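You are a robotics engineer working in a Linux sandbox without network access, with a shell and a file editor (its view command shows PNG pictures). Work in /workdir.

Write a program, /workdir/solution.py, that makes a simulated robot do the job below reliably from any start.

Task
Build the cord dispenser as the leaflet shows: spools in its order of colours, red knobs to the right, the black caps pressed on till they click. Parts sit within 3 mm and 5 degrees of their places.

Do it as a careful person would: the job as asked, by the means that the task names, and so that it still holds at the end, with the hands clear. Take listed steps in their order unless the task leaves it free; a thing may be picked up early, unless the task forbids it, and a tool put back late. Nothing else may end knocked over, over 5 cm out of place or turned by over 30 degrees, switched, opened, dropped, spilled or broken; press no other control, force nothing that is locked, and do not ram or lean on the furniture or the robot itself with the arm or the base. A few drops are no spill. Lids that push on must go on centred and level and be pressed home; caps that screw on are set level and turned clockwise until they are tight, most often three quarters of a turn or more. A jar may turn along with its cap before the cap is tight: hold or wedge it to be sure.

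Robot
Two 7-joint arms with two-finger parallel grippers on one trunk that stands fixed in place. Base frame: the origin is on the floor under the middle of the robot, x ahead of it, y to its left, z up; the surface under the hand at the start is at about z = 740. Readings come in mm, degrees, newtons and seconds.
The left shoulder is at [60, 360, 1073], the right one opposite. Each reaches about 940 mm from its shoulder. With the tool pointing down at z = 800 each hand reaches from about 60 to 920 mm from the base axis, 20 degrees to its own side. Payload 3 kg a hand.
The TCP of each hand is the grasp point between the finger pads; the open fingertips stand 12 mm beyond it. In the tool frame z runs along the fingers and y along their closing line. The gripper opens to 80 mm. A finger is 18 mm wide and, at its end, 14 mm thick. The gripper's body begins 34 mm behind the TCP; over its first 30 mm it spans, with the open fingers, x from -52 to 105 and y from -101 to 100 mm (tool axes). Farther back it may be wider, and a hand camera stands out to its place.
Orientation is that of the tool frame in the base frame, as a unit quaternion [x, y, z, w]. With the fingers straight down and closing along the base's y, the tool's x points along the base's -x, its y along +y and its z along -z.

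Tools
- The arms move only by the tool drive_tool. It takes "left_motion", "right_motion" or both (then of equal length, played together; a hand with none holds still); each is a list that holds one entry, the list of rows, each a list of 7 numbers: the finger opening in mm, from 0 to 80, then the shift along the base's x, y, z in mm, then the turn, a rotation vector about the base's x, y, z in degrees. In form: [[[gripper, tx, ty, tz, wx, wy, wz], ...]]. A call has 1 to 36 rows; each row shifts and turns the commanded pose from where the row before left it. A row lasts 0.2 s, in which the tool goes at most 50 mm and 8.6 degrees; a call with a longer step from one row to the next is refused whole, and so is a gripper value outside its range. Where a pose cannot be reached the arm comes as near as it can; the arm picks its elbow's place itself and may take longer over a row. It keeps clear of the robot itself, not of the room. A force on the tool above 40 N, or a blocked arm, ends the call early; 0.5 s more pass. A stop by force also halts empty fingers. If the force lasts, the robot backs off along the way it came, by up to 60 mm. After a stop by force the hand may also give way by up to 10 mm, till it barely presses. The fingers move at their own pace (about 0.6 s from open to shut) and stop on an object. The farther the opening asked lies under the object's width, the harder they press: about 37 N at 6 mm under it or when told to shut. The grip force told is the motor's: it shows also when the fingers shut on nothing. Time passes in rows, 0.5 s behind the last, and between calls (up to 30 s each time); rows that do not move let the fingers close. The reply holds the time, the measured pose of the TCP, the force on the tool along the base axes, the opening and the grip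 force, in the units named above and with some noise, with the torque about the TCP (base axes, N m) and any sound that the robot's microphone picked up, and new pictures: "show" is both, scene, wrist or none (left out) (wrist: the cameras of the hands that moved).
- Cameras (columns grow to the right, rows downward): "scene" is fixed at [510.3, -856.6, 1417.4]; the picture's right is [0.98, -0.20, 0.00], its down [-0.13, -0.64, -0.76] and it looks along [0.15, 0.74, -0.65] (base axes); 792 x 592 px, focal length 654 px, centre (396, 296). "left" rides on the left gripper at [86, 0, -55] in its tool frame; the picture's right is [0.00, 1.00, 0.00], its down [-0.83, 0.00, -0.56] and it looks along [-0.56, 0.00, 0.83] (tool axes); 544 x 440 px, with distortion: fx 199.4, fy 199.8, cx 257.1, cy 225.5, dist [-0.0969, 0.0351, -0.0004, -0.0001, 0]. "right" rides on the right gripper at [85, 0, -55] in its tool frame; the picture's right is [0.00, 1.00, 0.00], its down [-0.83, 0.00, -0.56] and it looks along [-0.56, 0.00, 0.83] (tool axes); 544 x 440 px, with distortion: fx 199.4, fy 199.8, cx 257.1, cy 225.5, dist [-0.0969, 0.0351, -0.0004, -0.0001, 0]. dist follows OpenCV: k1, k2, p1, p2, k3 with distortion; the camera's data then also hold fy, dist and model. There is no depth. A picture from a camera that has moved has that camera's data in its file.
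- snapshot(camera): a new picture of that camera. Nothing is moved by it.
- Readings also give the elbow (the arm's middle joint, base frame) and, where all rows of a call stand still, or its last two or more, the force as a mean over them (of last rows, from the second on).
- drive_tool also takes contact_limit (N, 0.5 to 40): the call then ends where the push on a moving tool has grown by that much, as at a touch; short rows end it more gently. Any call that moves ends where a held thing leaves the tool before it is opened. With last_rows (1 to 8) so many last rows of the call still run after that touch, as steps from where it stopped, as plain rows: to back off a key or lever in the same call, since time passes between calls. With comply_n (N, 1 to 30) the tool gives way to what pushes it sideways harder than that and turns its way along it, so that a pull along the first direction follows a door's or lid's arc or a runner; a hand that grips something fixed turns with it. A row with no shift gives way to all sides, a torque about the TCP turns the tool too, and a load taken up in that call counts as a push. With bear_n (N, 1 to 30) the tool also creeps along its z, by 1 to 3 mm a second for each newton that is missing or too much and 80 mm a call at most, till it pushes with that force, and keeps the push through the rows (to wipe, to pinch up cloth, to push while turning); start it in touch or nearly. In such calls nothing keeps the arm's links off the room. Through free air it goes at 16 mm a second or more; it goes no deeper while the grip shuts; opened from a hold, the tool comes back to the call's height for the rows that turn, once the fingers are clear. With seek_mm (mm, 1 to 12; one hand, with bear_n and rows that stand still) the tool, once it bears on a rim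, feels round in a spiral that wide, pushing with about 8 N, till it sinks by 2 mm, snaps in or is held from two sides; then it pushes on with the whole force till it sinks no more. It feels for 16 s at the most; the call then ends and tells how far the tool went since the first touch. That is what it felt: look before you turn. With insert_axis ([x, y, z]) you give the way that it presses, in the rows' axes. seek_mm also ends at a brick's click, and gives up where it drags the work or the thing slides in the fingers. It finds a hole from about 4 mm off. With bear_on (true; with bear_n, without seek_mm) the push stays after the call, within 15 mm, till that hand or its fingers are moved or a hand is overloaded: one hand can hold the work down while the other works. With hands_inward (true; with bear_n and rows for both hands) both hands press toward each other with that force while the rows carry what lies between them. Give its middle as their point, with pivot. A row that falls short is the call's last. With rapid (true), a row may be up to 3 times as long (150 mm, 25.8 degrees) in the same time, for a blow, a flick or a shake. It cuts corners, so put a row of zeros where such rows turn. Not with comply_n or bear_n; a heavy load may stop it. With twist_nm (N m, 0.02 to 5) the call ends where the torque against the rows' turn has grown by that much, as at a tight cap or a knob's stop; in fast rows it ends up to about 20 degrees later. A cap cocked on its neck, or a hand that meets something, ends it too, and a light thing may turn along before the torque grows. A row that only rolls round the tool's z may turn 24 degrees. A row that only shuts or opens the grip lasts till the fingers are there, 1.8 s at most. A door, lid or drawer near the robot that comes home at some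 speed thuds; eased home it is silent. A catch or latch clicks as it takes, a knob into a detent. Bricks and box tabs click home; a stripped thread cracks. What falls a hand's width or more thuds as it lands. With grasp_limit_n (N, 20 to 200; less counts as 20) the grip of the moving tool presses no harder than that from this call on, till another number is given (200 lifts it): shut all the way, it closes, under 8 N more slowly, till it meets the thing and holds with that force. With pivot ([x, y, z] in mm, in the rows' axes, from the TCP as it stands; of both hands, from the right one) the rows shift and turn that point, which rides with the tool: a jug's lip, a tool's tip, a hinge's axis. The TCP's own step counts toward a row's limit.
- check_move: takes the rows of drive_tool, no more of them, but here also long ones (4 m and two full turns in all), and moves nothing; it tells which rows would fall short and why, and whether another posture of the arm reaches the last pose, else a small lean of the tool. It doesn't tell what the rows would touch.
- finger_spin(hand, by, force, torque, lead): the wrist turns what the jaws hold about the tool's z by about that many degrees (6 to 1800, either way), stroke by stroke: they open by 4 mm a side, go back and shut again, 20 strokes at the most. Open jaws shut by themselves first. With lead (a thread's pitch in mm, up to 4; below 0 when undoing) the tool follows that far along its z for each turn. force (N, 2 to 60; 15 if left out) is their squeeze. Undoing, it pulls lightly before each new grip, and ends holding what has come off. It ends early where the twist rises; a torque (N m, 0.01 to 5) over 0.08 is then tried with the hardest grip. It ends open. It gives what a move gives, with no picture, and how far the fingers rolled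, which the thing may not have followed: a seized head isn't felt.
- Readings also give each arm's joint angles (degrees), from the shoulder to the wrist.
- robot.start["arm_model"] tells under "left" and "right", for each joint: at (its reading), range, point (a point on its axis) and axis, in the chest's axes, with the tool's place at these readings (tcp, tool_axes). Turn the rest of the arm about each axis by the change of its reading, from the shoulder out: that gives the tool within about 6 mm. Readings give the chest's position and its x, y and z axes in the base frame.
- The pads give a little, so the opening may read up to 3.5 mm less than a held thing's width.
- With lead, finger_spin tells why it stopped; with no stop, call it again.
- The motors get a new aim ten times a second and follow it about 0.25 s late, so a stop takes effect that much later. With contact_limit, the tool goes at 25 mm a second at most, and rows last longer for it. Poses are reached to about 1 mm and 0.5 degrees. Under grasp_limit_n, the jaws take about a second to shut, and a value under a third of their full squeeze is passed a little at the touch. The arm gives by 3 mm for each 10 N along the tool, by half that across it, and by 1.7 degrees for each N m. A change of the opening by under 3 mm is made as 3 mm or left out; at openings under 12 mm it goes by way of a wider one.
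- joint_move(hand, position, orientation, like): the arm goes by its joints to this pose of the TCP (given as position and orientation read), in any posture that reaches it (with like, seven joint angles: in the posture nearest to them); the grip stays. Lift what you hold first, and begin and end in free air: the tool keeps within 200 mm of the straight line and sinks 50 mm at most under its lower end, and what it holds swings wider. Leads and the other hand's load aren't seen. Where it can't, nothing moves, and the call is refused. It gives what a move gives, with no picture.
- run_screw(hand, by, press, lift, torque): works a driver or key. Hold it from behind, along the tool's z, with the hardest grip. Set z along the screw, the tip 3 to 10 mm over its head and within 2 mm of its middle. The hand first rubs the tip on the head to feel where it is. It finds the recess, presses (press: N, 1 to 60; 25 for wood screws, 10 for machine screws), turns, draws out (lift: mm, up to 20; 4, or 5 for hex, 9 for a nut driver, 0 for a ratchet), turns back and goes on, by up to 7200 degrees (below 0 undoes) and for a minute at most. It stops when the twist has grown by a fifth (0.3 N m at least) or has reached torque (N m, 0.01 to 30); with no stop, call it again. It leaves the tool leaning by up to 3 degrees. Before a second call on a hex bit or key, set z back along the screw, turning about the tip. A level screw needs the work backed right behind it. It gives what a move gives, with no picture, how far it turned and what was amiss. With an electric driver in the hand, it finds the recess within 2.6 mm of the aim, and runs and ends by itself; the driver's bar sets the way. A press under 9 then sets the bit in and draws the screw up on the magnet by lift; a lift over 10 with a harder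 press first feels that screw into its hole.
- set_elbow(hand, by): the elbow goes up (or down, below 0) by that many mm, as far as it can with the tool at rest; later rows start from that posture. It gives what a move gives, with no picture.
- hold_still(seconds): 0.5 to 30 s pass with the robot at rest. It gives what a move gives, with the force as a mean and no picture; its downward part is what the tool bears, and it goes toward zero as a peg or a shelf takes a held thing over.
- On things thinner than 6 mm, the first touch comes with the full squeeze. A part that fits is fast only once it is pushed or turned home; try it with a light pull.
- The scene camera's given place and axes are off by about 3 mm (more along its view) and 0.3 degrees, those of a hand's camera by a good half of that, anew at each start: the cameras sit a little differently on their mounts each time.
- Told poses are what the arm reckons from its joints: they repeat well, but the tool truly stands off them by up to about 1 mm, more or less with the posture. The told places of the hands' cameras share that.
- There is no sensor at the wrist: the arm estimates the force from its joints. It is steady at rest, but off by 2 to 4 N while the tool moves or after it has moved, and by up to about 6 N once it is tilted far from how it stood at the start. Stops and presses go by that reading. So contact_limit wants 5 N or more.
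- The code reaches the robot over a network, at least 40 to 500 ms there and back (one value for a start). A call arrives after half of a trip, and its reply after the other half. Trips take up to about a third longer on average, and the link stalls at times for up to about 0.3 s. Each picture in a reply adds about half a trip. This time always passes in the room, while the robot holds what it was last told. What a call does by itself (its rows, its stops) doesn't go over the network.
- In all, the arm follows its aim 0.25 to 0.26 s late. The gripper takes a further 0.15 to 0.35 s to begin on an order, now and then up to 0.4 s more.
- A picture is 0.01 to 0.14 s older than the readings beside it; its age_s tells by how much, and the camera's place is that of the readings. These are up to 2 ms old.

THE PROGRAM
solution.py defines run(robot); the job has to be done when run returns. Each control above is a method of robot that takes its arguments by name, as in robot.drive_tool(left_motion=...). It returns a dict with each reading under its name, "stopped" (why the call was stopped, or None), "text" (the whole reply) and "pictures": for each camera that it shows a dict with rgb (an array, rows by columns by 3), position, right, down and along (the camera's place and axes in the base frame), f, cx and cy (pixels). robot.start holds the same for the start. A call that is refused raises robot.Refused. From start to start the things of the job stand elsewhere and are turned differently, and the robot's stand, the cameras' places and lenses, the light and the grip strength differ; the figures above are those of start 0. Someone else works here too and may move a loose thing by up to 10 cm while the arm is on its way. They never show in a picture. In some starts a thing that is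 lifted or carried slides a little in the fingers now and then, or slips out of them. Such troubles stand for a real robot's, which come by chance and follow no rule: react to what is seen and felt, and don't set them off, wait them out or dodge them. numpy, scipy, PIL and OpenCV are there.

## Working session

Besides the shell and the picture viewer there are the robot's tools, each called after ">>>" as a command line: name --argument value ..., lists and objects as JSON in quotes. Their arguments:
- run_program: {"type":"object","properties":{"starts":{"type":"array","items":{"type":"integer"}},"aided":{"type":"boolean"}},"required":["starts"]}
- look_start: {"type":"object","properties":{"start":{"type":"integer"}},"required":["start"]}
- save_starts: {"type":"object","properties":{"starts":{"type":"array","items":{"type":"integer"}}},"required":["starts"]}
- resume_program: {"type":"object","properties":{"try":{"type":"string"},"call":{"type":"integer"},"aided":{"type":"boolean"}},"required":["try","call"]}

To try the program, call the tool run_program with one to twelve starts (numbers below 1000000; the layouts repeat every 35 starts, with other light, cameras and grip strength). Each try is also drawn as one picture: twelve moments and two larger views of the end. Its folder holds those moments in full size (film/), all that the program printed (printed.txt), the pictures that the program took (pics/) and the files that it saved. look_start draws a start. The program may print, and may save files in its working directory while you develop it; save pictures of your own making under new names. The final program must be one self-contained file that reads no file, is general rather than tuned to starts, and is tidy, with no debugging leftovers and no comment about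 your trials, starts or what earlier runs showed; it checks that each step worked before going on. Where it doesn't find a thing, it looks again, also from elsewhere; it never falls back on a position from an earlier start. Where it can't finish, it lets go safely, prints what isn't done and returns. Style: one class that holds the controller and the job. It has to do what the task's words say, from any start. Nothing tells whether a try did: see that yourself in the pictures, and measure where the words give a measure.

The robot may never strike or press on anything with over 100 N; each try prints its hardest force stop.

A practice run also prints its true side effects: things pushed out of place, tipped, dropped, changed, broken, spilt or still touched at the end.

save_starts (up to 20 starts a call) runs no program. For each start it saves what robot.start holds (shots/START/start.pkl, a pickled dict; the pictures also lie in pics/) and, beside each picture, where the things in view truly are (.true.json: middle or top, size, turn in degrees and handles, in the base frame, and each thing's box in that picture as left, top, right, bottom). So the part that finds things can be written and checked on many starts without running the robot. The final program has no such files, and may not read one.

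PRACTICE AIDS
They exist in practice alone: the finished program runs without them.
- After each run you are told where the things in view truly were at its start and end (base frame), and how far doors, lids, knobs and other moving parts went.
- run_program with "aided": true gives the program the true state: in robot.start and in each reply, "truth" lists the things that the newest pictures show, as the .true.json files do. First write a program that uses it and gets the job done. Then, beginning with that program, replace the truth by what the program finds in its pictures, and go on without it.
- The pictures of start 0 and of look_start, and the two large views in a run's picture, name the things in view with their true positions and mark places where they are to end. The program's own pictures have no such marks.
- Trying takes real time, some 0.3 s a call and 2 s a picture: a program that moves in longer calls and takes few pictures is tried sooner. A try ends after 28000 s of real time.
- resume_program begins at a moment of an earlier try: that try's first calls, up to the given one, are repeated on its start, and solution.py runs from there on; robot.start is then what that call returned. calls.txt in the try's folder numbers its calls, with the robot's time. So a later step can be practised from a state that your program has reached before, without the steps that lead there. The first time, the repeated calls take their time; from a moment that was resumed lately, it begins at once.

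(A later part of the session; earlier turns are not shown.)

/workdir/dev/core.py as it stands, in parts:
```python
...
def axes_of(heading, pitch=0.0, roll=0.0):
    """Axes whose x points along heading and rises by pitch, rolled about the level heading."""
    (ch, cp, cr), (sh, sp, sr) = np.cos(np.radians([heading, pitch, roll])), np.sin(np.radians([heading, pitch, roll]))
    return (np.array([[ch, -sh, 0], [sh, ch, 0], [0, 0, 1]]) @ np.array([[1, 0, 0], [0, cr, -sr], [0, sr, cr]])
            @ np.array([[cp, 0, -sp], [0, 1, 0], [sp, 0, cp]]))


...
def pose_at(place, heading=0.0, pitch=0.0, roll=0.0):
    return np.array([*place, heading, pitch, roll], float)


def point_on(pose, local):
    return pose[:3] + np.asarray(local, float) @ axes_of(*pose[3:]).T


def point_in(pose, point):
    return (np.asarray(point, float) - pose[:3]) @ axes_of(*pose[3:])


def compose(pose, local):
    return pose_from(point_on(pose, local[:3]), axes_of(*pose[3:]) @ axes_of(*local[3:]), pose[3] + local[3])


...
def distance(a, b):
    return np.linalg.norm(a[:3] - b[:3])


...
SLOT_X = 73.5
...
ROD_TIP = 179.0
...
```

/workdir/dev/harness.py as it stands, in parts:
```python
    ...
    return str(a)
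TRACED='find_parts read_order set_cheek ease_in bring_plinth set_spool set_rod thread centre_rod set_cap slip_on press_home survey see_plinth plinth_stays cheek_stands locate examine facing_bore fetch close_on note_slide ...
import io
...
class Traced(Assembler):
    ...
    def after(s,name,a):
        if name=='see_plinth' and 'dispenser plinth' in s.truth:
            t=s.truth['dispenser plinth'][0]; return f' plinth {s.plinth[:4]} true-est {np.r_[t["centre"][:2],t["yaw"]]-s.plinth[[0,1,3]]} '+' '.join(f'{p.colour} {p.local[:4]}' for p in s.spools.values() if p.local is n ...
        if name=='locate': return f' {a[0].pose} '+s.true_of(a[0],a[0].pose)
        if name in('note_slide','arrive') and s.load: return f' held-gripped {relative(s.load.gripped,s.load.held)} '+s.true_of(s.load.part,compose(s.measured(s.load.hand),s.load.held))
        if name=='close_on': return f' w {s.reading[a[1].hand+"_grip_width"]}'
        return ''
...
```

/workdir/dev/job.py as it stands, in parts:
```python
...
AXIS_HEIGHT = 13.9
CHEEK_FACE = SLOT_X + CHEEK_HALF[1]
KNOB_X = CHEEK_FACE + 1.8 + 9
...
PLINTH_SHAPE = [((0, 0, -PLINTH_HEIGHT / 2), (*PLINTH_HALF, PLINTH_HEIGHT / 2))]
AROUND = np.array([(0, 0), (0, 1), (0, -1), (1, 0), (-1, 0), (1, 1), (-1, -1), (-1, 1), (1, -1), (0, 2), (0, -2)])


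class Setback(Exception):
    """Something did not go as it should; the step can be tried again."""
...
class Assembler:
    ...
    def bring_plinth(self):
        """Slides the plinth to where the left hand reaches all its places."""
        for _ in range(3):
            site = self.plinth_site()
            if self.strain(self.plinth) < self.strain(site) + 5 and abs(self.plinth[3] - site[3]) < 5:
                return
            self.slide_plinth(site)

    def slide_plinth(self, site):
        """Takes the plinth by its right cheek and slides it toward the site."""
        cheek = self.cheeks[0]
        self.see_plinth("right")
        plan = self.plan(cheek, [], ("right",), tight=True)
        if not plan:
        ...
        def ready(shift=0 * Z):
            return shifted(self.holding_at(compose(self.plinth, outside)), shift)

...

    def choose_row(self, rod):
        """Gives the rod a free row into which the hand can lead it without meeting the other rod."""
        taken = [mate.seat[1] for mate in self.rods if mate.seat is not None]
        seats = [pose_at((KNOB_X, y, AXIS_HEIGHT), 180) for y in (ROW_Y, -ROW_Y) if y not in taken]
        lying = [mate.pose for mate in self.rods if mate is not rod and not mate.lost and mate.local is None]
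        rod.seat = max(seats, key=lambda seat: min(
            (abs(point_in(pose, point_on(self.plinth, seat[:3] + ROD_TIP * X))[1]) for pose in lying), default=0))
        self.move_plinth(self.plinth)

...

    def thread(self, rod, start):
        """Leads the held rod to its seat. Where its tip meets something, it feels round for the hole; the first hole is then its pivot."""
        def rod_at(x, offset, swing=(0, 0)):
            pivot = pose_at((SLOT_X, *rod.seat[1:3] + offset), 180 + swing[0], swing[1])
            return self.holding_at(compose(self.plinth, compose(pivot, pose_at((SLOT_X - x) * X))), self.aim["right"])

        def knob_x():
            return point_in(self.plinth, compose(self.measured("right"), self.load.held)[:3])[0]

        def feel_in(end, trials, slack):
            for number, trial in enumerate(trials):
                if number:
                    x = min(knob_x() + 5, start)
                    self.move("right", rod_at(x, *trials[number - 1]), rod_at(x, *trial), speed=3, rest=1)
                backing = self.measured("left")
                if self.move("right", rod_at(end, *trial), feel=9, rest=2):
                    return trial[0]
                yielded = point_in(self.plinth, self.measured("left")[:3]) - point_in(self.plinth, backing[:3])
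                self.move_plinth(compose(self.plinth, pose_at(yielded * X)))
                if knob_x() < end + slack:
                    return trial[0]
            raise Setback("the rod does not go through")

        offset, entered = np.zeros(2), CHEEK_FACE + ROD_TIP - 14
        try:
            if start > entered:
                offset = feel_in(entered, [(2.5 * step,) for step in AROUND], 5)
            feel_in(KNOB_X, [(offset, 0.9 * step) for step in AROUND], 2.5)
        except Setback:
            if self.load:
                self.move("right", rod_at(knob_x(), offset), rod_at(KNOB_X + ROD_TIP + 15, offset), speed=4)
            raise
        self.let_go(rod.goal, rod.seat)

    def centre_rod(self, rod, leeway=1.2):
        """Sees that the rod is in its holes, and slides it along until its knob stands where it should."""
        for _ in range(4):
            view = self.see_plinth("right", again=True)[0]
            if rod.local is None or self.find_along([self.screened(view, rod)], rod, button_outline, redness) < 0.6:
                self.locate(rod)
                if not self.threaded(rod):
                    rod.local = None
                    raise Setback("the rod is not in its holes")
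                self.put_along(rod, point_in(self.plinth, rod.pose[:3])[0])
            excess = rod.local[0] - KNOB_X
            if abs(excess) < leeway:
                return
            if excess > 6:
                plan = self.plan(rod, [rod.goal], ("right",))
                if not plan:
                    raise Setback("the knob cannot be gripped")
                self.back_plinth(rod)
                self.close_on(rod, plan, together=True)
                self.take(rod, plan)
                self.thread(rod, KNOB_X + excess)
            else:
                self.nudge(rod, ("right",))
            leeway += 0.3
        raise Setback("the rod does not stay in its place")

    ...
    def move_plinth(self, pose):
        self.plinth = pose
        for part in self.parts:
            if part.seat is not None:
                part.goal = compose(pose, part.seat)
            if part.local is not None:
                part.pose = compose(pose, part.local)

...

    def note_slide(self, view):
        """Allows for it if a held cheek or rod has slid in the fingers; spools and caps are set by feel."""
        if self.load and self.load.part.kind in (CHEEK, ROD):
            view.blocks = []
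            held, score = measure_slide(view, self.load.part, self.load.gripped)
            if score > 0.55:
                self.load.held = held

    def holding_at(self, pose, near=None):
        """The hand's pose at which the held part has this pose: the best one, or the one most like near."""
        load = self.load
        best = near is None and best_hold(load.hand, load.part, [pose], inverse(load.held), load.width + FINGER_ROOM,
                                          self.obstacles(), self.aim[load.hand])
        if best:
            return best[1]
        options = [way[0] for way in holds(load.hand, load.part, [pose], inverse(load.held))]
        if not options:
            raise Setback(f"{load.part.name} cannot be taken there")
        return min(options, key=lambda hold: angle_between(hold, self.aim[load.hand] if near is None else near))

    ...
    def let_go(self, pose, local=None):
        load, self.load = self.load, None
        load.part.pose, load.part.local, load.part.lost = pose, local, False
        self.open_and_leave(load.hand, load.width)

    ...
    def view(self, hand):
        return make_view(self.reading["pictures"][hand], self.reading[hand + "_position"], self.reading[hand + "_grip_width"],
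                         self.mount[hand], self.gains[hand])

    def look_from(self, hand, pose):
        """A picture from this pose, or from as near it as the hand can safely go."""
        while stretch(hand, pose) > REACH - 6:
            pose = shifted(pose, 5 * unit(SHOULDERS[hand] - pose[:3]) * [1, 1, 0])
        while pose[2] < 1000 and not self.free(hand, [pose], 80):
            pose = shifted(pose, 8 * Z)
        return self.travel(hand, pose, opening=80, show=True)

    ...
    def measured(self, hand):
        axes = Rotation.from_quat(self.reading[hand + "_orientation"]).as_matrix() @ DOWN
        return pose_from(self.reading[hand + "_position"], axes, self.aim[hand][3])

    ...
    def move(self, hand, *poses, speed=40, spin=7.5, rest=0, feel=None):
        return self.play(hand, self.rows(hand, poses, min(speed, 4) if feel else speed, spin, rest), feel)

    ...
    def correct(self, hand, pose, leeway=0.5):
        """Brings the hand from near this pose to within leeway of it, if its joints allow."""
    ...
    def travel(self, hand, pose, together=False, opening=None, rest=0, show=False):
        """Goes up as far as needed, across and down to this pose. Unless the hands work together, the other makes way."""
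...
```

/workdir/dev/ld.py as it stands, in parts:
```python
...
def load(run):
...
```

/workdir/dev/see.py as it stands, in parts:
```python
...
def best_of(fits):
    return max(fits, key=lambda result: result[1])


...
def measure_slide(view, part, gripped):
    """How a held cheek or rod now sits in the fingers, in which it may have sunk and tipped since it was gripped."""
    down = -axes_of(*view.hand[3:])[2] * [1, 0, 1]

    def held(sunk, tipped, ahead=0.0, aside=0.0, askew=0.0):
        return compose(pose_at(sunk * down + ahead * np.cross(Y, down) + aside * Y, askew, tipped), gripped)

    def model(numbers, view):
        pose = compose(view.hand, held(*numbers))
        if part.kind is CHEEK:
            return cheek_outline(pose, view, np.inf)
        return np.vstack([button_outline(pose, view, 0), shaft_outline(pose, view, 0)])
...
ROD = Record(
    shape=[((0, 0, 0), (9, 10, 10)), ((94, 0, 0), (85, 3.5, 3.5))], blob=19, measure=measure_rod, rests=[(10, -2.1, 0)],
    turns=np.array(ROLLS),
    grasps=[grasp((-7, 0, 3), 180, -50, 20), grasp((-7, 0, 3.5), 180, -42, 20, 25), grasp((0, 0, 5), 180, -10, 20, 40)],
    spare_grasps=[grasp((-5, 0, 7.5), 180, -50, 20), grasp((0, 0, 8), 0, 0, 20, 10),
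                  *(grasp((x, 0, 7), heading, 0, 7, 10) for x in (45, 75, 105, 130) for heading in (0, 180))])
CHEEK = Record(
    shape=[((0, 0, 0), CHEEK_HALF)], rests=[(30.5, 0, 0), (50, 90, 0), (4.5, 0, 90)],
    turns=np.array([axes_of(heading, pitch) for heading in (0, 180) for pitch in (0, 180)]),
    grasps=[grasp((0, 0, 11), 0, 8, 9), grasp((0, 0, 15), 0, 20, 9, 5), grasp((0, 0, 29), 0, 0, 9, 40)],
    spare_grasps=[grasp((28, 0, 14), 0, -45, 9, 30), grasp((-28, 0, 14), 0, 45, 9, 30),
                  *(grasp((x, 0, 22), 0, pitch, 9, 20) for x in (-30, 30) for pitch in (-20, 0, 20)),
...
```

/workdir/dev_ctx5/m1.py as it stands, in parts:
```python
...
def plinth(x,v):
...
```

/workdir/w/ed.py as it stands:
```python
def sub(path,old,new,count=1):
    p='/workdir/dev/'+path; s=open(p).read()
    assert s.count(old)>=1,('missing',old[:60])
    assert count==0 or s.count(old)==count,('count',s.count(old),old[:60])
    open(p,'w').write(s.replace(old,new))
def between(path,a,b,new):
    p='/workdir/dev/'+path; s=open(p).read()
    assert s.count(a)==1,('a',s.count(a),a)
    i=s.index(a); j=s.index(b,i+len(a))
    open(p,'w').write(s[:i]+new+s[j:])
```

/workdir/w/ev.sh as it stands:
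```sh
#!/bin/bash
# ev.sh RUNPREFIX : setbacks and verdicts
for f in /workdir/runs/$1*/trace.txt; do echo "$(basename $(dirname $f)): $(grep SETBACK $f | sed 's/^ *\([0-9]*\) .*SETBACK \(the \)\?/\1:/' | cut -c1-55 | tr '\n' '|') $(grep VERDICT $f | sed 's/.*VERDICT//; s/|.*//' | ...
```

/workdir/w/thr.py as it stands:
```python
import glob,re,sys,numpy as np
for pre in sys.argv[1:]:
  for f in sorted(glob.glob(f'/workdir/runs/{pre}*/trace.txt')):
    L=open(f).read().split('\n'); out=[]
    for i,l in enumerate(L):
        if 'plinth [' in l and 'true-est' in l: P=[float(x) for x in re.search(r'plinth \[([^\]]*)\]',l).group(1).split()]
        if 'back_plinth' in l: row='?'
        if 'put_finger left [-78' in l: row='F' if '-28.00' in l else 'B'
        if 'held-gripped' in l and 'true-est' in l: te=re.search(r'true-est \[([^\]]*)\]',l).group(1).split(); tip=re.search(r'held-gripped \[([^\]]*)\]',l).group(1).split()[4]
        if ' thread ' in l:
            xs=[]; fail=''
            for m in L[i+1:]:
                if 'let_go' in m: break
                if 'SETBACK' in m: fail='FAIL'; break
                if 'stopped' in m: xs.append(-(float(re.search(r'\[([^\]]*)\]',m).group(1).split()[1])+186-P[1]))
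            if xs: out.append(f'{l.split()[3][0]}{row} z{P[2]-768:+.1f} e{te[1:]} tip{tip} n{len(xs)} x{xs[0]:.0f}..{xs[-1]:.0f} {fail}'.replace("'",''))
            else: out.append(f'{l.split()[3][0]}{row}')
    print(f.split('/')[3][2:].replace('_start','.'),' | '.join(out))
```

```bash
cd /workdir/w; cat > e1.py <<'EOF'
from ed import *
between('job.py','''        for _ in range(3):
            self.note_slide(self.look_from("right", ready((110''','''    def choose_row''','''        for _ in range(3):
            behind = self.slide_in(self.look_from("right", ready((110 - outside[1]) * X + 16 * Z)))
            self.load.held = behind[0]
            before = self.slide_in(self.travel("right", ready(), together=True, show=True))
            if distance(point_on(before[0], ROD_TIP * X), point_on(behind[0], ROD_TIP * X)) < 2.5:
                break
        else:
            self.load.held = best_of([behind, before])[0]
        self.correct("right", ready())

''')
between('job.py','''    def thread(self, rod, start):''','''    def centre_rod''','''    def thread(self, rod, start):
        """Leads the held rod from start to its seat. Where its tip meets a cheek, it is swung about in search of the hole."""
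        def rod_at(x, pivot=SLOT_X, swing=(0, 0)):
            swung = pose_at((pivot, rod.seat[1], AXIS_HEIGHT + 0.7), 180 + swing[0], swing[1])
            return self.holding_at(compose(self.plinth, compose(swung, pose_at((pivot - x) * X))), self.aim["right"])

        def knob_x():
            return point_in(self.plinth, compose(self.measured("right"), self.load.held)[:3])[0]

        def feel_in(end, pivot, swings):
            for number, swing in enumerate(swings):
                if number:
                    x = min(knob_x() + 5, start)
                    self.move("right", rod_at(x, pivot, swings[number - 1]), rod_at(x, pivot, swing), speed=3, rest=1)
                backing = self.measured("left")
                if self.move("right", rod_at(end, pivot, swing), feel=9, rest=2):
                    return swing
                yielded = (self.measured("left") - backing)[:3] @ axes_of(*self.plinth[3:])
                self.move_plinth(compose(self.plinth, pose_at(yielded * X)))
                if knob_x() < end + 3:
                    return swing
            raise Setback("the rod does not go through")

        touching = CHEEK_FACE + ROD_TIP
        try:
            if start > touching - 14:
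                swing = feel_in(touching - 14, touching, FIRST_HOLE_SWINGS)
                self.load.held = compose(self.load.held, pose_at((0, 0, 0), *-swing))
            feel_in(KNOB_X, SLOT_X, LAST_HOLE_SWINGS)
        except Setback:
            if self.load:
                self.move("right", rod_at(knob_x()), rod_at(KNOB_X + ROD_TIP + 15), speed=4)
            raise
        self.let_go(rod.goal, rod.seat)

''')
between('job.py','''    def note_slide(self, view):''','''    def holding_at''','''    def slide_in(self, view):
        return measure_slide(view, self.load.part, self.load.gripped)

    def note_slide(self, view):
        """Allows for it if a held cheek or rod has slid in the fingers; spools and caps are set by feel."""
        if self.load and self.load.part.kind in (CHEEK, ROD):
            held, score = self.slide_in(view)
            if score > 0.55:
                self.load.held = held

''')
sub('see.py','''    down = -axes_of(*view.hand[3:])[2] * [1, 0, 1]
''','''    down, view.blocks = -axes_of(*view.hand[3:])[2] * [1, 0, 1], []
''')
sub('job.py','''AROUND = np.array([(0, 0), (0, 1), (0, -1), (1, 0), (-1, 0), (1, 1), (-1, -1), (-1, 1), (1, -1), (0, 2), (0, -2)])
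''','''
# Search patterns, sideways and up. A rod's tip is apt to droop before the first hole, and to ride up before the last.
AROUND = np.array([(0, 0), (0, 1), (0, -1), (1, 0), (-1, 0), (1, 1), (-1, -1), (-1, 1), (1, -1), (0, 2), (0, -2)])
FIRST_HOLE_SWINGS = 0.8 * np.array([(0, 0), (0, 1), (0, 2), (0, -1), (1, 0), (-1, 0), (0, 3), (1, 1), (-1, 1), (0, 4), (0, 5)])
LAST_HOLE_SWINGS = 0.5 * np.array([(0, -1), (0, -4), (2, -3), (-2, -3), (0, -8), (2, -6), (-2, -6), (0, 2), (4, -2), (-4, -2)])
''')
sub('harness.py',"""        if name in('note_slide','arrive') and s.load: return""","""        if name in('note_slide','arrive','line_up') and s.load: return""")
sub('harness.py',"slide_clear slide_plinth'","slide_clear slide_plinth line_up'")
EOF
python3 e1.py; cd ..; cp w/stub.py solution.py
```

```text
(no output)
```

>>> run_program --starts '[58,61,65,60,68,69,70,71]' --aided true

```text
start 58: the program ran to its end; ended at 800 s after 289 calls; force stops 1, the hardest at 41 N; side effects: none; picture: runs/050_start58/film.png
truly, at the start (base frame, mm): dispenser plinth middle [702.0, -139.0, 757.0], turned -91.0 degrees; dispenser cheek middle [774.0, -336.0, 781.0], turned -76.0 degrees; dispenser cheek middle [793.0, -414.0, 781.0], turned -76.0 degrees; cherry cord spool middle [767.0, 80.0, 765.0], turned 0.0 degrees; tangerine cord spool middle [705.0, 160.0, 765.0], turned 0.0 degrees; canary cord spool middle [829.0, 80.0, 765.0], turned 0.0 degrees; fern cord spool middle [705.0, 80.0, 765.0], turned 0.0 degrees; cobalt cord spool middle [829.0, 160.0, 765.0], turned 0.0 degrees; iris cord spool middle [767.0, 160.0, 765.0], turned 0.0 degrees; spool rod middle [637.0, -412.0, 767.0], turned -166.0 degrees; spool rod middle [691.0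, -399.0, 767.0], turned -166.0 degrees; rod cap middle [644.0, 160.0, 761.0], turned 180.0 degrees; rod cap middle [644.0, 80.0, 761.0], turned 180.0 degrees; spool board middle [740.0, 120.0, 749.0], turned -90.0 degrees; spool pack middle [622.0, 375.0, 759.0], turned -95.0 degrees; spool pack middle [710.0, 375.0, 759.0], turned -84.0 degrees
truly, at the end (base frame, mm): dispenser plinth middle [636.0, -91.0, 757.0], turned -91.0 degrees; dispenser cheek middle [635.0, -165.0, 782.0], turned -91.0 degrees; dispenser cheek middle [637.0, -16.0, 782.0], turned -91.0 degrees; cherry cord spool middle [609.0, -45.0, 782.0], turned -1.0 degrees; tangerine cord spool middle [609.0, -91.0, 782.0], turned -1.0 degrees; canary cord spool middle [608.0, -137.0, 782.0], turned 179.0 degrees; fern cord spool middle [665.0, -45.0, 782.0], turned -1.0 degrees; cobalt cord spool middle [665.0, -90.0, 783.0], turned 0.0 degrees; iris cord spool middle [664.0, -137.0, 783.0], turned -1.0 degrees; spool rod middle [608.0, -94.0, 782.0], turned 179.0 degrees; spool rod middle [664.0, -94.0, 782.0], turned 179.0 degrees; rod cap middle [665.0, -1.0, 782.0], turned -1.0 degrees; rod cap middle [609.0, -1.0, 782.0], turned 179.0 degrees; spool pack middle [622.0, 469.0, 759.0], turned -86.0 degrees; spool pack middle [622.0, 375.0, 759.0], turned -95.0 degrees; calculator middle [350.0, -630.0, 810.0], turned 174.0 degrees
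The cord dispenser is built.
worst 1.9 far 0  0

start 61: the program ran to its end; ended at 893 s after 286 calls; force stops 0; side effects: none; picture: runs/050_start61/film.png
truly, at the start (base frame, mm): dispenser plinth middle [769.0, -107.0, 757.0], turned -56.0 degrees; dispenser cheek middle [845.0, -330.0, 781.0], turned -90.0 degrees; dispenser cheek middle [845.0, -410.0, 781.0], turned -90.0 degrees; cherry cord spool middle [817.0, 130.0, 765.0], turned 0.0 degrees; tangerine cord spool middle [755.0, 210.0, 765.0], turned 0.0 degrees; canary cord spool middle [879.0, 130.0, 765.0], turned 0.0 degrees; fern cord spool middle [755.0, 130.0, 765.0], turned 0.0 degrees; cobalt cord spool middle [879.0, 210.0, 765.0], turned 0.0 degrees; iris cord spool middle [817.0, 210.0, 765.0], turned 0.0 degrees; spool rod middle [694.0, -371.0, 767.0], turned 180.0 degrees; spool rod middle [749.0, -371.0, 767.0], turned 180.0 degrees; rod cap middle [694.0, 210.0, 761.0], turned 180.0 degrees; rod cap middle [694.0, 130.0, 761.0], turned 180.0 degrees; rubber stamp middle [430.0, -700.0, 839.0], turned -172.0 degrees; calculator middle [400.0, -580.0, 810.0], turned 174.0 degrees; spool board middle [790.0, 170.0, 749.0], turned -90.0 degrees
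truly, at the end (base frame, mm): dispenser plinth middle [669.0, -45.0, 757.0], turned -90.0 degrees; dispenser cheek middle [669.0, -119.0, 782.0], turned -90.0 degrees; dispenser cheek middle [669.0, 30.0, 782.0], turned -90.0 degrees; cherry cord spool middle [642.0, 0.0, 782.0], turned 0.0 degrees; tangerine cord spool middle [640.0, -47.0, 782.0], turned -180.0 degrees; canary cord spool middle [641.0, -91.0, 782.0], turned 0.0 degrees; fern cord spool middle [697.0, 1.0, 782.0], turned 180.0 degrees; cobalt cord spool middle [697.0, -46.0, 783.0], turned 0.0 degrees; iris cord spool middle [697.0, -91.0, 782.0], turned 0.0 degrees; spool rod middle [641.0, -48.0, 782.0], turned 180.0 degrees; spool rod middle [697.0, -48.0, 782.0], turned 180.0 degrees; rod cap middle [697.0, 45.0, 782.0], turned 180.0 degrees; rod cap middle [641.0, 45.0, 782.0], turned 180.0 degrees; calculator middle [400.0, -580.0, 810.0], turned 174.0 degrees; rubber stamp middle [430.0, -700.0, 839.0], turned -172.0 degrees; spool pack middle [672.0, 425.0, 759.0], turned -95.0 degrees
The cord dispenser is built.
worst 2.3 far 0  0

start 65: the program ran to its end; ended at 1718 s after 565 calls; force stops 0; side effects: none; picture: runs/050_start65/film.png
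truly, at the start (base frame, mm): dispenser plinth middle [728.0, -118.0, 757.0], turned -62.0 degrees; dispenser cheek middle [786.0, -385.0, 781.0], turned -107.0 degrees; dispenser cheek middle [763.0, -461.0, 781.0], turned -107.0 degrees; cherry cord spool middle [767.0, 80.0, 765.0], turned 0.0 degrees; tangerine cord spool middle [705.0, 160.0, 765.0], turned 0.0 degrees; canary cord spool middle [829.0, 80.0, 765.0], turned 0.0 degrees; fern cord spool middle [705.0, 80.0, 765.0], turned 0.0 degrees; cobalt cord spool middle [829.0, 160.0, 765.0], turned 0.0 degrees; iris cord spool middle [767.0, 160.0, 765.0], turned 0.0 degrees; spool rod middle [630.0, -381.0, 767.0], turned 163.0 degrees; spool rod middle [683.0, -397.0, 767.0], turned 163.0 degrees; rod cap middle [644.0, 160.0, 761.0], turned 180.0 degrees; rod cap middle [644.0, 80.0, 761.0], turned 180.0 degrees; spool pack middle [622.0, 375.0, 759.0], turned -95.0 degrees; spool board middle [740.0, 120.0, 749.0], turned -90.0 degrees; spool pack middle [710.0, 375.0, 759.0], turned -84.0 degrees
truly, at the end (base frame, mm): dispenser plinth middle [646.0, -69.0, 757.0], turned -90.0 degrees; dispenser cheek middle [646.0, -144.0, 782.0], turned -90.0 degrees; dispenser cheek middle [646.0, 6.0, 782.0], turned -90.0 degrees; cherry cord spool middle [619.0, -23.0, 782.0], turned 0.0 degrees; tangerine cord spool middle [618.0, -70.0, 783.0], turned 0.0 degrees; canary cord spool middle [618.0, -115.0, 782.0], turned -180.0 degrees; fern cord spool middle [675.0, -23.0, 782.0], turned 0.0 degrees; cobalt cord spool middle [674.0, -70.0, 783.0], turned 0.0 degrees; iris cord spool middle [674.0, -115.0, 782.0], turned 0.0 degrees; spool rod middle [618.0, -73.0, 782.0], turned -180.0 degrees;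 spool rod middle [674.0, -72.0, 782.0], turned -180.0 degrees; rod cap middle [672.0, 34.0, 760.0], turned 72.0 degrees; rod cap middle [618.0, 20.0, 782.0], turned 0.0 degrees; spool pack middle [622.0, 469.0, 759.0], turned -86.0 degrees; spool pack middle [622.0, 375.0, 759.0], turned -95.0 degrees; calculator middle [350.0, -630.0, 810.0], turned 174.0 degrees
Could not press on the second cap: the second cap is not to be found. Not done: press on the second cap; centre the first rod; centre the second rod; check the cheeks and the spools.
worst 25.9 far 0 rod cap [-13.8  -2.  -21.8] 79 8

start 60: the program ran to its end; ended at 937 s after 324 calls; force stops 0; side effects: none; picture: runs/050_start60/film.png
truly, at the start (base frame, mm): dispenser plinth middle [721.0, -255.0, 757.0], turned -73.0 degrees; dispenser cheek middle [780.0, -466.0, 781.0], turned -83.0 degrees; dispenser cheek middle [790.0, -545.0, 781.0], turned -83.0 degrees; cherry cord spool middle [767.0, -20.0, 765.0], turned 0.0 degrees; tangerine cord spool middle [705.0, 60.0, 765.0], turned 0.0 degrees; canary cord spool middle [829.0, -20.0, 765.0], turned 0.0 degrees; fern cord spool middle [705.0, -20.0, 765.0], turned 0.0 degrees; cobalt cord spool middle [829.0, 60.0, 765.0], turned 0.0 degrees; iris cord spool middle [767.0, 60.0, 765.0], turned 0.0 degrees; spool rod middle [635.0, -526.0, 767.0], turned -173.0 degrees; spool rod middle [690.0, -519.0, 767.0], turned -173.0 degrees; rod cap middle [644.0, 60.0, 761.0], turned 180.0 degrees; rod cap middle [644.0, -20.0, 761.0], turned 180.0 degrees; calculator middle [350.0, -730.0, 810.0], turned 174.0 degrees; rubber stamp middle [380.0, -850.0, 839.0], turned -172.0 degrees; spool pack middle [622.0, 369.0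, 759.0], turned -86.0 degrees
truly, at the end (base frame, mm): dispenser plinth middle [610.0, -173.0, 757.0], turned -90.0 degrees; dispenser cheek middle [610.0, -247.0, 782.0], turned -90.0 degrees; dispenser cheek middle [610.0, -98.0, 782.0], turned -90.0 degrees; cherry cord spool middle [582.0, -127.0, 782.0], turned 1.0 degrees; tangerine cord spool middle [582.0, -173.0, 783.0], turned 0.0 degrees; canary cord spool middle [582.0, -218.0, 783.0], turned 0.0 degrees; fern cord spool middle [638.0, -128.0, 782.0], turned 0.0 degrees; cobalt cord spool middle [637.0, -173.0, 783.0], turned 0.0 degrees; iris cord spool middle [637.0, -219.0, 782.0], turned 180.0 degrees; spool rod middle [582.0, -177.0, 782.0], turned 180.0 degrees; spool rod middle [638.0, -177.0, 782.0], turned 180.0 degrees; rod cap middle [638.0, -84.0, 782.0], turned 180.0 degrees; rod cap middle [582.0, -84.0, 782.0], turned 180.0 degrees; spool pack middle [622.0, 369.0, 759.0], turned -86.0 degrees; spool pack middle [622.0, 275.0, 759.0], turned -95.0 degrees; spool pack middle [710.0, 369.0, 759.0], turned -92.0 degrees
The cord dispenser is built.
worst 1.5 far 0  0

start 68: the program ran to its end; ended at 1168 s after 431 calls; force stops 0; side effects: none; picture: runs/050_start68/film.png
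truly, at the start (base frame, mm): dispenser plinth middle [797.0, -62.0, 757.0], turned -84.0 degrees; dispenser cheek middle [845.0, -314.0, 781.0], turned -93.0 degrees; dispenser cheek middle [841.0, -394.0, 781.0], turned -93.0 degrees; cherry cord spool middle [817.0, 130.0, 765.0], turned 0.0 degrees; tangerine cord spool middle [755.0, 210.0, 765.0], turned 0.0 degrees; canary cord spool middle [879.0, 130.0, 765.0], turned 0.0 degrees; fern cord spool middle [755.0, 130.0, 765.0], turned 0.0 degrees; cobalt cord spool middle [879.0, 210.0, 765.0], turned 0.0 degrees; iris cord spool middle [817.0, 210.0, 765.0], turned 0.0 degrees; spool rod middle [692.0, -347.0, 767.0], turned 177.0 degrees; spool rod middle [747.0, -350.0, 767.0], turned 177.0 degrees; rod cap middle [694.0, 210.0, 761.0], turned 180.0 degrees; rod cap middle [694.0, 130.0, 761.0], turned 180.0 degrees; rod board middle [788.0, -351.0, 753.0], turned -93.0 degrees; spool board middle [790.0, 170.0, 749.0], turned -90.0 degrees; spool pack middle [672.0, 425.0, 759.0], turned -95.0 degrees
truly, at the end (base frame, mm): dispenser plinth middle [684.0, -23.0, 757.0], turned -90.0 degrees; dispenser cheek middle [683.0, -98.0, 782.0], turned 90.0 degrees; dispenser cheek middle [684.0, 51.0, 782.0], turned -90.0 degrees; cherry cord spool middle [657.0, 22.0, 783.0], turned -1.0 degrees; tangerine cord spool middle [657.0, -25.0, 782.0], turned 0.0 degrees; canary cord spool middle [656.0, -69.0, 782.0], turned 0.0 degrees; fern cord spool middle [713.0, 22.0, 782.0], turned 0.0 degrees; cobalt cord spool middle [712.0, -24.0, 783.0], turned 0.0 degrees; iris cord spool middle [712.0, -70.0, 782.0], turned -2.0 degrees; spool rod middle [656.0, -26.0, 782.0], turned 180.0 degrees; spool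 rod middle [712.0, -27.0, 782.0], turned 180.0 degrees; rod cap middle [657.0, 67.0, 782.0], turned 180.0 degrees; rod cap middle [713.0, 66.0, 782.0], turned 180.0 degrees; calculator middle [400.0, -580.0, 810.0], turned 174.0 degrees; rubber stamp middle [430.0, -700.0, 839.0], turned -172.0 degrees; spool pack middle [672.0, 425.0, 759.0], turned -95.0 degrees
The cord dispenser is built.
worst 2.3 far 0  4

start 69: the program ran to its end; ended at 798 s after 305 calls; force stops 0; side effects: none; picture: runs/050_start69/film.png
truly, at the start (base frame, mm): dispenser plinth middle [772.0, -64.0, 757.0], turned -89.0 degrees; dispenser cheek middle [830.0, -327.0, 781.0], turned -89.0 degrees; dispenser cheek middle [831.0, -407.0, 781.0], turned -89.0 degrees; cherry cord spool middle [817.0, 130.0, 765.0], turned 0.0 degrees; tangerine cord spool middle [755.0, 210.0, 765.0], turned 0.0 degrees; canary cord spool middle [879.0, 130.0, 765.0], turned 0.0 degrees; fern cord spool middle [755.0, 130.0, 765.0], turned 0.0 degrees; cobalt cord spool middle [879.0, 210.0, 765.0], turned 0.0 degrees; iris cord spool middle [817.0, 210.0, 765.0], turned 0.0 degrees; spool rod middle [680.0, -370.0, 767.0], turned -179.0 degrees; spool rod middle [735.0, -369.0, 767.0], turned -179.0 degrees; rod cap middle [694.0, 210.0, 761.0], turned 180.0 degrees; rod cap middle [694.0, 130.0, 761.0], turned 180.0 degrees; spool pack middle [672.0, 425.0, 759.0], turned -95.0 degrees; spool board middle [790.0, 170.0, 749.0], turned -90.0 degrees; spool pack middle [760.0, 425.0, 759.0], turned -84.0 degrees
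truly, at the end (base frame, mm): dispenser plinth middle [685.0, -24.0, 757.0], turned -91.0 degrees; dispenser cheek middle [683.0, -99.0, 782.0], turned -91.0 degrees; dispenser cheek middle [686.0, 50.0, 782.0], turned -91.0 degrees; cherry cord spool middle [657.0, 21.0, 783.0], turned -1.0 degrees; tangerine cord spool middle [658.0, -24.0, 782.0], turned -1.0 degrees; canary cord spool middle [656.0, -70.0, 782.0], turned -2.0 degrees; fern cord spool middle [714.0, 20.0, 783.0], turned -1.0 degrees; cobalt cord spool middle [713.0, -26.0, 783.0], turned -1.0 degrees; iris cord spool middle [713.0, -71.0, 782.0], turned -1.0 degrees; spool rod middle [657.0, -28.0, 782.0], turned 179.0 degrees; spool rod middle [713.0, -28.0, 782.0], turned 179.0 degrees; rod cap middle [714.0, 65.0, 782.0], turned 179.0 degrees; rod cap middle [658.0, 65.0, 782.0], turned 179.0 degrees; calculator middle [400.0, -580.0, 810.0], turned 174.0 degrees; rubber stamp middle [430.0, -700.0, 839.0], turned -172.0 degrees; spool pack middle [672.0, 425.0, 759.0], turned -95.0 degrees
The cord dispenser is built.
worst 1.7 far 0  0

start 70: the program ran to its end; ended at 783 s after 287 calls; force stops 0; side effects: none; picture: runs/050_start70/film.png
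truly, at the start (base frame, mm): dispenser plinth middle [749.0, -135.0, 757.0], turned -86.0 degrees; dispenser cheek middle [783.0, -372.0, 781.0], turned -88.0 degrees; dispenser cheek middle [786.0, -452.0, 781.0], turned -88.0 degrees; cherry cord spool middle [767.0, 80.0, 765.0], turned 0.0 degrees; tangerine cord spool middle [705.0, 160.0, 765.0], turned 0.0 degrees; canary cord spool middle [829.0, 80.0, 765.0], turned 0.0 degrees; fern cord spool middle [705.0, 80.0, 765.0], turned 0.0 degrees; cobalt cord spool middle [829.0, 160.0, 765.0], turned 0.0 degrees; iris cord spool middle [767.0, 160.0, 765.0], turned 0.0 degrees; spool rod middle [634.0, -420.0, 767.0], turned -178.0 degrees; spool rod middle [689.0, -417.0, 767.0], turned -178.0 degrees; rod cap middle [644.0, 160.0, 761.0], turned 180.0 degrees; rod cap middle [644.0, 80.0, 761.0], turned 180.0 degrees; rod board middle [729.0, -414.0, 753.0], turned -88.0 degrees; spool pack middle [622.0, 375.0, 759.0], turned -95.0 degrees; spool pack middle [710.0, 375.0, 759.0], turned -84.0 degrees
truly, at the end (base frame, mm): dispenser plinth middle [646.0, -79.0, 757.0], turned -91.0 degrees; dispenser cheek middle [645.0, -153.0, 782.0], turned -91.0 degrees; dispenser cheek middle [646.0, -4.0, 782.0], turned -91.0 degrees; cherry cord spool middle [619.0, -33.0, 782.0], turned -1.0 degrees; tangerine cord spool middle [618.0, -78.0, 782.0], turned -1.0 degrees; canary cord spool middle [617.0, -124.0, 783.0], turned 179.0 degrees; fern cord spool middle [675.0, -33.0, 782.0], turned -1.0 degrees; cobalt cord spool middle [674.0, -79.0, 783.0], turned -1.0 degrees; iris cord spool middle [674.0, -125.0, 782.0], turned -1.0 degrees; spool rod middle [618.0, -82.0, 782.0], turned 179.0 degrees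; spool rod middle [674.0, -83.0, 782.0], turned 179.0 degrees; rod cap middle [619.0, 11.0, 782.0], turned 0.0 degrees; rod cap middle [675.0, 10.0, 782.0], turned 175.0 degrees; spool pack middle [622.0, 469.0, 759.0], turned -86.0 degrees; spool pack middle [622.0, 375.0, 759.0], turned -95.0 degrees; calculator middle [350.0, -630.0, 810.0], turned 174.0 degrees
The cord dispenser is built.
worst 2.0 far 0 rod cap [-0.3 -0.6  0.2] 4 0

start 71: the program ran to its end; ended at 831 s after 303 calls; force stops 0; side effects: none; picture: runs/050_start71/film.png
truly, at the start (base frame, mm): dispenser plinth middle [747.0, -83.0, 757.0], turned -109.0 degrees; dispenser cheek middle [784.0, -321.0, 781.0], turned -91.0 degrees; dispenser cheek middle [782.0, -400.0, 781.0], turned -91.0 degrees; cherry cord spool middle [767.0, 130.0, 765.0], turned 0.0 degrees; tangerine cord spool middle [705.0, 210.0, 765.0], turned 0.0 degrees; canary cord spool middle [829.0, 130.0, 765.0], turned 0.0 degrees; fern cord spool middle [705.0, 130.0, 765.0], turned 0.0 degrees; cobalt cord spool middle [829.0, 210.0, 765.0], turned 0.0 degrees; iris cord spool middle [767.0, 210.0, 765.0], turned 0.0 degrees; spool rod middle [632.0, -358.0, 767.0], turned 179.0 degrees; spool rod middle [687.0, -359.0, 767.0], turned 179.0 degrees; rod cap middle [644.0, 210.0, 761.0], turned 180.0 degrees; rod cap middle [644.0, 130.0, 761.0], turned 180.0 degrees; spool board middle [740.0, 170.0, 749.0], turned -90.0 degrees; rod board middle [728.0, -359.0, 753.0], turned -91.0 degrees; spool pack middle [622.0, 425.0, 759.0], turned -95.0 degrees
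truly, at the end (base frame, mm): dispenser plinth middle [686.0, -26.0, 757.0], turned -91.0 degrees; dispenser cheek middle [685.0, -101.0, 782.0], turned -91.0 degrees; dispenser cheek middle [686.0, 48.0, 782.0], turned -91.0 degrees; cherry cord spool middle [659.0, 20.0, 782.0], turned -1.0 degrees; tangerine cord spool middle [657.0, -26.0, 782.0], turned 179.0 degrees; canary cord spool middle [657.0, -71.0, 783.0], turned -1.0 degrees; fern cord spool middle [715.0, 19.0, 783.0], turned -1.0 degrees; cobalt cord spool middle [714.0, -27.0, 782.0], turned -1.0 degrees; iris cord spool middle [714.0, -73.0, 783.0], turned -1.0 degrees; spool rod middle [658.0, -30.0, 782.0], turned 179.0 degrees; spool rod middle [714.0, -31.0, 782.0], turned 179.0 degrees; rod cap middle [659.0, 63.0, 782.0], turned 179.0 degrees; rod cap middle [715.0, 62.0, 782.0], turned 179.0 degrees; spool pack middle [622.0, 425.0, 759.0], turned -95.0 degrees; calculator middle [350.0, -580.0, 810.0], turned 174.0 degrees; spool pack middle [622.0, 519.0, 759.0], turned -86.0 degrees
The cord dispenser is built.
worst 1.6 far 0  0
```

```bash
cd /workdir/w; ./ev.sh 050 | cut -c1-300; python3 thr.py 050; n=$(grep -n "SETBACK" ../runs/050_start65/trace.txt | head -1 | cut -d: -f1); m=$(grep -n "set_cap second" ../runs/050_start65/trace.txt | head -1 | cut -d: -f1); sed -n "$m,+75p" ../runs/050_start65/trace.txt | sed 's/  */ /g' | cut -c1-150
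```

```text
050_start58:   worst 1.9 far 0  
050_start60:   worst 1.5 far 0  
050_start61:   worst 2.3 far 0  
050_start65: 271:cap has not clicked|307:second cap is not to be found|345:second cap is not to be found|396:second cap is not to be found|435:second cap is not to be found|481:second cap is not to be found|524:second cap is not to be found|557:second cap is not to be found|  worst 25.9 far 0 rod ca
050_start68: 29:cheek does not stand in its slot|71:left cheek slipped out of the fingers|103:left cheek slipped out of the fingers|348:first cap slipped out of the fingers|  worst 2.3 far 0  
050_start69:   worst 1.7 far 0  
050_start70:   worst 2.0 far 0 rod cap [-0.3 -0.6  0.2] 4 
050_start71:   worst 1.6 far 0  
0.58 fF | sB
0.60 fF | sB
0.61 fF | sB
0.65 fF | sB
0.68 fF | sB
0.69 fF | sB
0.70 fF | sB
0.71 fF | sB
 238 682.9 set_cap second cap second rod
 238 682.9 bring_plinth 
 238 682.9 see_plinth left
 241 691.6 = [v85 v86] plinth [646.1 -70.5 768.7 -90.3] true-est [-0.1 0.5 0.3] red [-45.7 -28. 14.5 0. ] orange [ 0.3 -28. 14.5 0. ] yellow [ 45.8 -2
 241 691.6 fetch second cap [left] [[-91.2 28. 13.9 0. 0. 0. ] [-109.2 28. 13.9 0. 0. 0. ]]
 241 691.6 locate second cap
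 241 691.6 examine second cap [645.4 159.4 761.1 90.7 0. 0. ]
 243 702.4 measure [v87 v88] -> [[649. 159.4 761.1 91.6 0. 0. ] 0.88]
 243 702.4 facing_bore left [649. 159.4 761.1 91.6 0. 0. ]
 244 704.5 = [649. 159.4 761.1 271.6 0. 0. ]
 244 704.5 = [649. 159.4 761.1 271.6 0. 0. ]
 244 704.5 = [649. 159.4 761.1 271.6 0. 0. ] true-est [-0.6 0.1 -0.1] yaw 1.0 tilt 90
 244 704.5 close_on second cap plan(left [-1. 0. 8.3 0. 0. 0. ] at [648.9 160.4 769.4 -88.4 0. 0. ] cost 1)
 247 710.5 = w 19.0
 248 711.7 = left
 249 714.3 plinth_stays v90
 249 714.3 = True
 249 714.3 note_slide v90
 249 714.3 = held-gripped [0. 0. 0. 0. 0. 0.] true-est [-0.1 -1. -0.2] yaw 0.0 tilt 90
 249 714.3 put_finger right [99.8 28. 13.9]
 254 723.2 slip_on second cap
 259 731.0 span 191.6 F [1.2, 7.0, 3.0] [0.5, -1.3, -1.1]
 262 735.0 let_go [674.6 18.6 782.6 -90.3 0. 0. ] [-89.2 28. 13.9 0. 0. 0. ]
 263 737.8 put_finger left [-100.2 28. 13.9]
 266 742.5 press_home second cap
 267 743.7 span 195.4 F [0.8, 1.5, -0.6] [-0.9, -0.2, 0.6]
 268 744.9 span 191.2 F [1.2, 1.5, -1.0] [0.0, -3.6, -0.3]
 269 746.1 span 187.6 F [0.9, 2.0, -1.3] [-1.2, -5.5, -0.2]
 271 749.0 SETBACK the cap has not clicked
 271 749.0 recover 
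 273 751.0 set_cap second cap second rod
 273 751.0 bring_plinth 
 273 751.0 see_plinth left
 276 759.7 = [v91 v92] plinth [646.1 -69.2 768.6 -89.9] true-est [-0.1 0.2 -0.1] red [-45.6 -28. 14.5 0. ] orange [ 0.3 -28. 14.5 0. ] yellow [ 45.8 -
 276 759.7 fetch second cap [left] [[-91.2 28. 13.9 0. 0. 0. ] [-109.2 28. 13.9 0. 0. 0. ]]
 276 759.7 locate second cap
 276 759.7 examine second cap [674.6 18.6 782.6 -90.3 0. 0. ]
 277 766.6 survey 0
 280 773.9 measure [v96] -> [[ 631.4 -159.5 761.1 -0.6 0. 0. ] 0.86]
 280 773.9 = [v94 v95 v96]
 280 773.9 examine second cap [ 645.7 -156.5 764. 0. 0. 0. ]
 283 786.1 examine second cap [ 530.1 -233.8 764. 0. 0. 0. ]
 285 791.7 examine second cap [ 698.7 -276.4 764. 0. 0. 0. ]
 287 798.5 survey 1
 290 806.3 measure [v104] -> [[ 885.9 -117.6 764. 9.8 0. 0. ] 0.04]
 290 806.3 measure [v102] -> [[ 780.9 -377.7 764. 0. 0. 0. ] 0.00]
 290 806.3 measure [v104] -> [[884.8 9.1 764. 0. 0. 0. ] 0.00]
 290 806.3 = [v102 v103 v104]
 290 806.3 examine second cap [ 878.4 -120.1 764. 0. 0. 0. ]
 291 813.3 examine second cap [ 780.9 -377.7 764. 0. 0. 0. ]
 294 820.4 measure [v107 v108] -> [[ 789.1 -396.1 794.7 153.5 -19.6 0. ] 0.00]
 295 825.6 measure [v107 v109] -> [[ 816.1 -392.8 764. 0. 0. 0. ] 0.00]
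 295 825.6 examine second cap [884.8 9.1 764. 0. 0. 0. ]
 298 833.0 measure [v111 v112] -> [[879.6 43.2 764. 0. 0. 0. ] 0.00]
 299 838.0 measure [v111 v113] -> [[879.6 43.2 764. 0. 0. 0. ] 0.00]
 299 838.0 survey 2
 302 846.7 measure [v116] -> [[ 632.8 -153.7 761.1 89.9 0. 0. ] 0.86]
 302 846.7 = [v114 v115 v116]
 302 846.7 examine second cap [ 642.2 -155.6 764. 0. 0. 0. ]
 305 858.6 examine second cap [ 536.5 -189.2 764. 0. 0. 0. ]
 306 861.5 examine second cap [ 692.1 -154.4 764. 0. 0. 0. ]
 307 864.5 SETBACK the second cap is not to be found
 307 864.5 recover 
 309 867.0 set_cap second cap second rod
 309 867.0 bring_plinth 
 309 867.0 see_plinth left
 311 872.3 = [v121 v122] plinth [646.2 -69.2 768.7 -89.9] true-est [-0.2 0.2 -0.1] red [-45.6 -28. 14.5 0. ] orange [ 0.5 -28. 14.5 0. ] yellow [ 46.1
 311 872.3 fetch second cap [left] [[-91.2 28. 13.9 0. 0. 0. ] [-109.2 28. 13.9 0. 0. 0. ]]
 311 872.3 locate second cap
 311 872.3 examine second cap [ 632.8 -153.7 761.1 89.9 0. 0. ]
 312 879.3 survey 0
 315 887.5 measure [v126] -> [[ 634. -159.6 761.1 89.5 0. 0. ] 0.86]
 315 887.5 = [v124 v125 v126]
 315 887.5 examine second cap [ 644.9 -156.4 764. 0. 0. 0. ]
 319 902.0 examine second cap [ 597.5 -145.6 764. 0. 0. 0. ]
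 320 903.5 examine second cap [ 782.7 -378.8 764. 0. 0. 0. ]
```

```bash
cd /workdir; ls; ls runs | tail -12; wc -l dev/*.py; cat w/build.py; cat w/stub.py
```

```text
dev
dev_ctx5
pics
runs
shots
solution.py
start0
w
047_start66
047_start67
048_start61
049_start61
050_start58
050_start60
050_start61
050_start65
050_start68
050_start69
050_start70
050_start71
    52 dev/base.py
   386 dev/core.py
   202 dev/exp1.py
   141 dev/harness.py
  1245 dev/job.py
    34 dev/ld.py
    37 dev/m1.py
    26 dev/m2.py
    38 dev/m3.py
    23 dev/m4.py
    52 dev/m5.py
    58 dev/m6.py
    29 dev/m7.py
    33 dev/m7b.py
    16 dev/mont.py
   468 dev/see.py
    92 dev/vis.py
  2932 total
"""Concatenates dev/core, see, job into one file."""
import re,sys
parts=[open(f'/workdir/dev/{n}.py').read() for n in ('core','see','job')]
body=[re.sub(r'^(?:(?:from|import) .*\n)+\n*','',p) for p in parts]
head='''"""Builds the cord dispenser: cheeks into the plinth, spools in the leaflet's order, rods from the right, caps from the left.

A pose is (x, y, z, heading, pitch, roll) in mm and degrees. Everything is found with the hand cameras.
"""
from contextlib import suppress
from itertools import combinations, islice, permutations, product

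import cv2
import numpy as np
from scipy.spatial.transform import Rotation

'''
open(sys.argv[1] if len(sys.argv)>1 else '/workdir/solution.py','w').write(head+'\n\n'.join(body))
import sys
sys.path.insert(0,'/workdir/dev')
from harness import run
```

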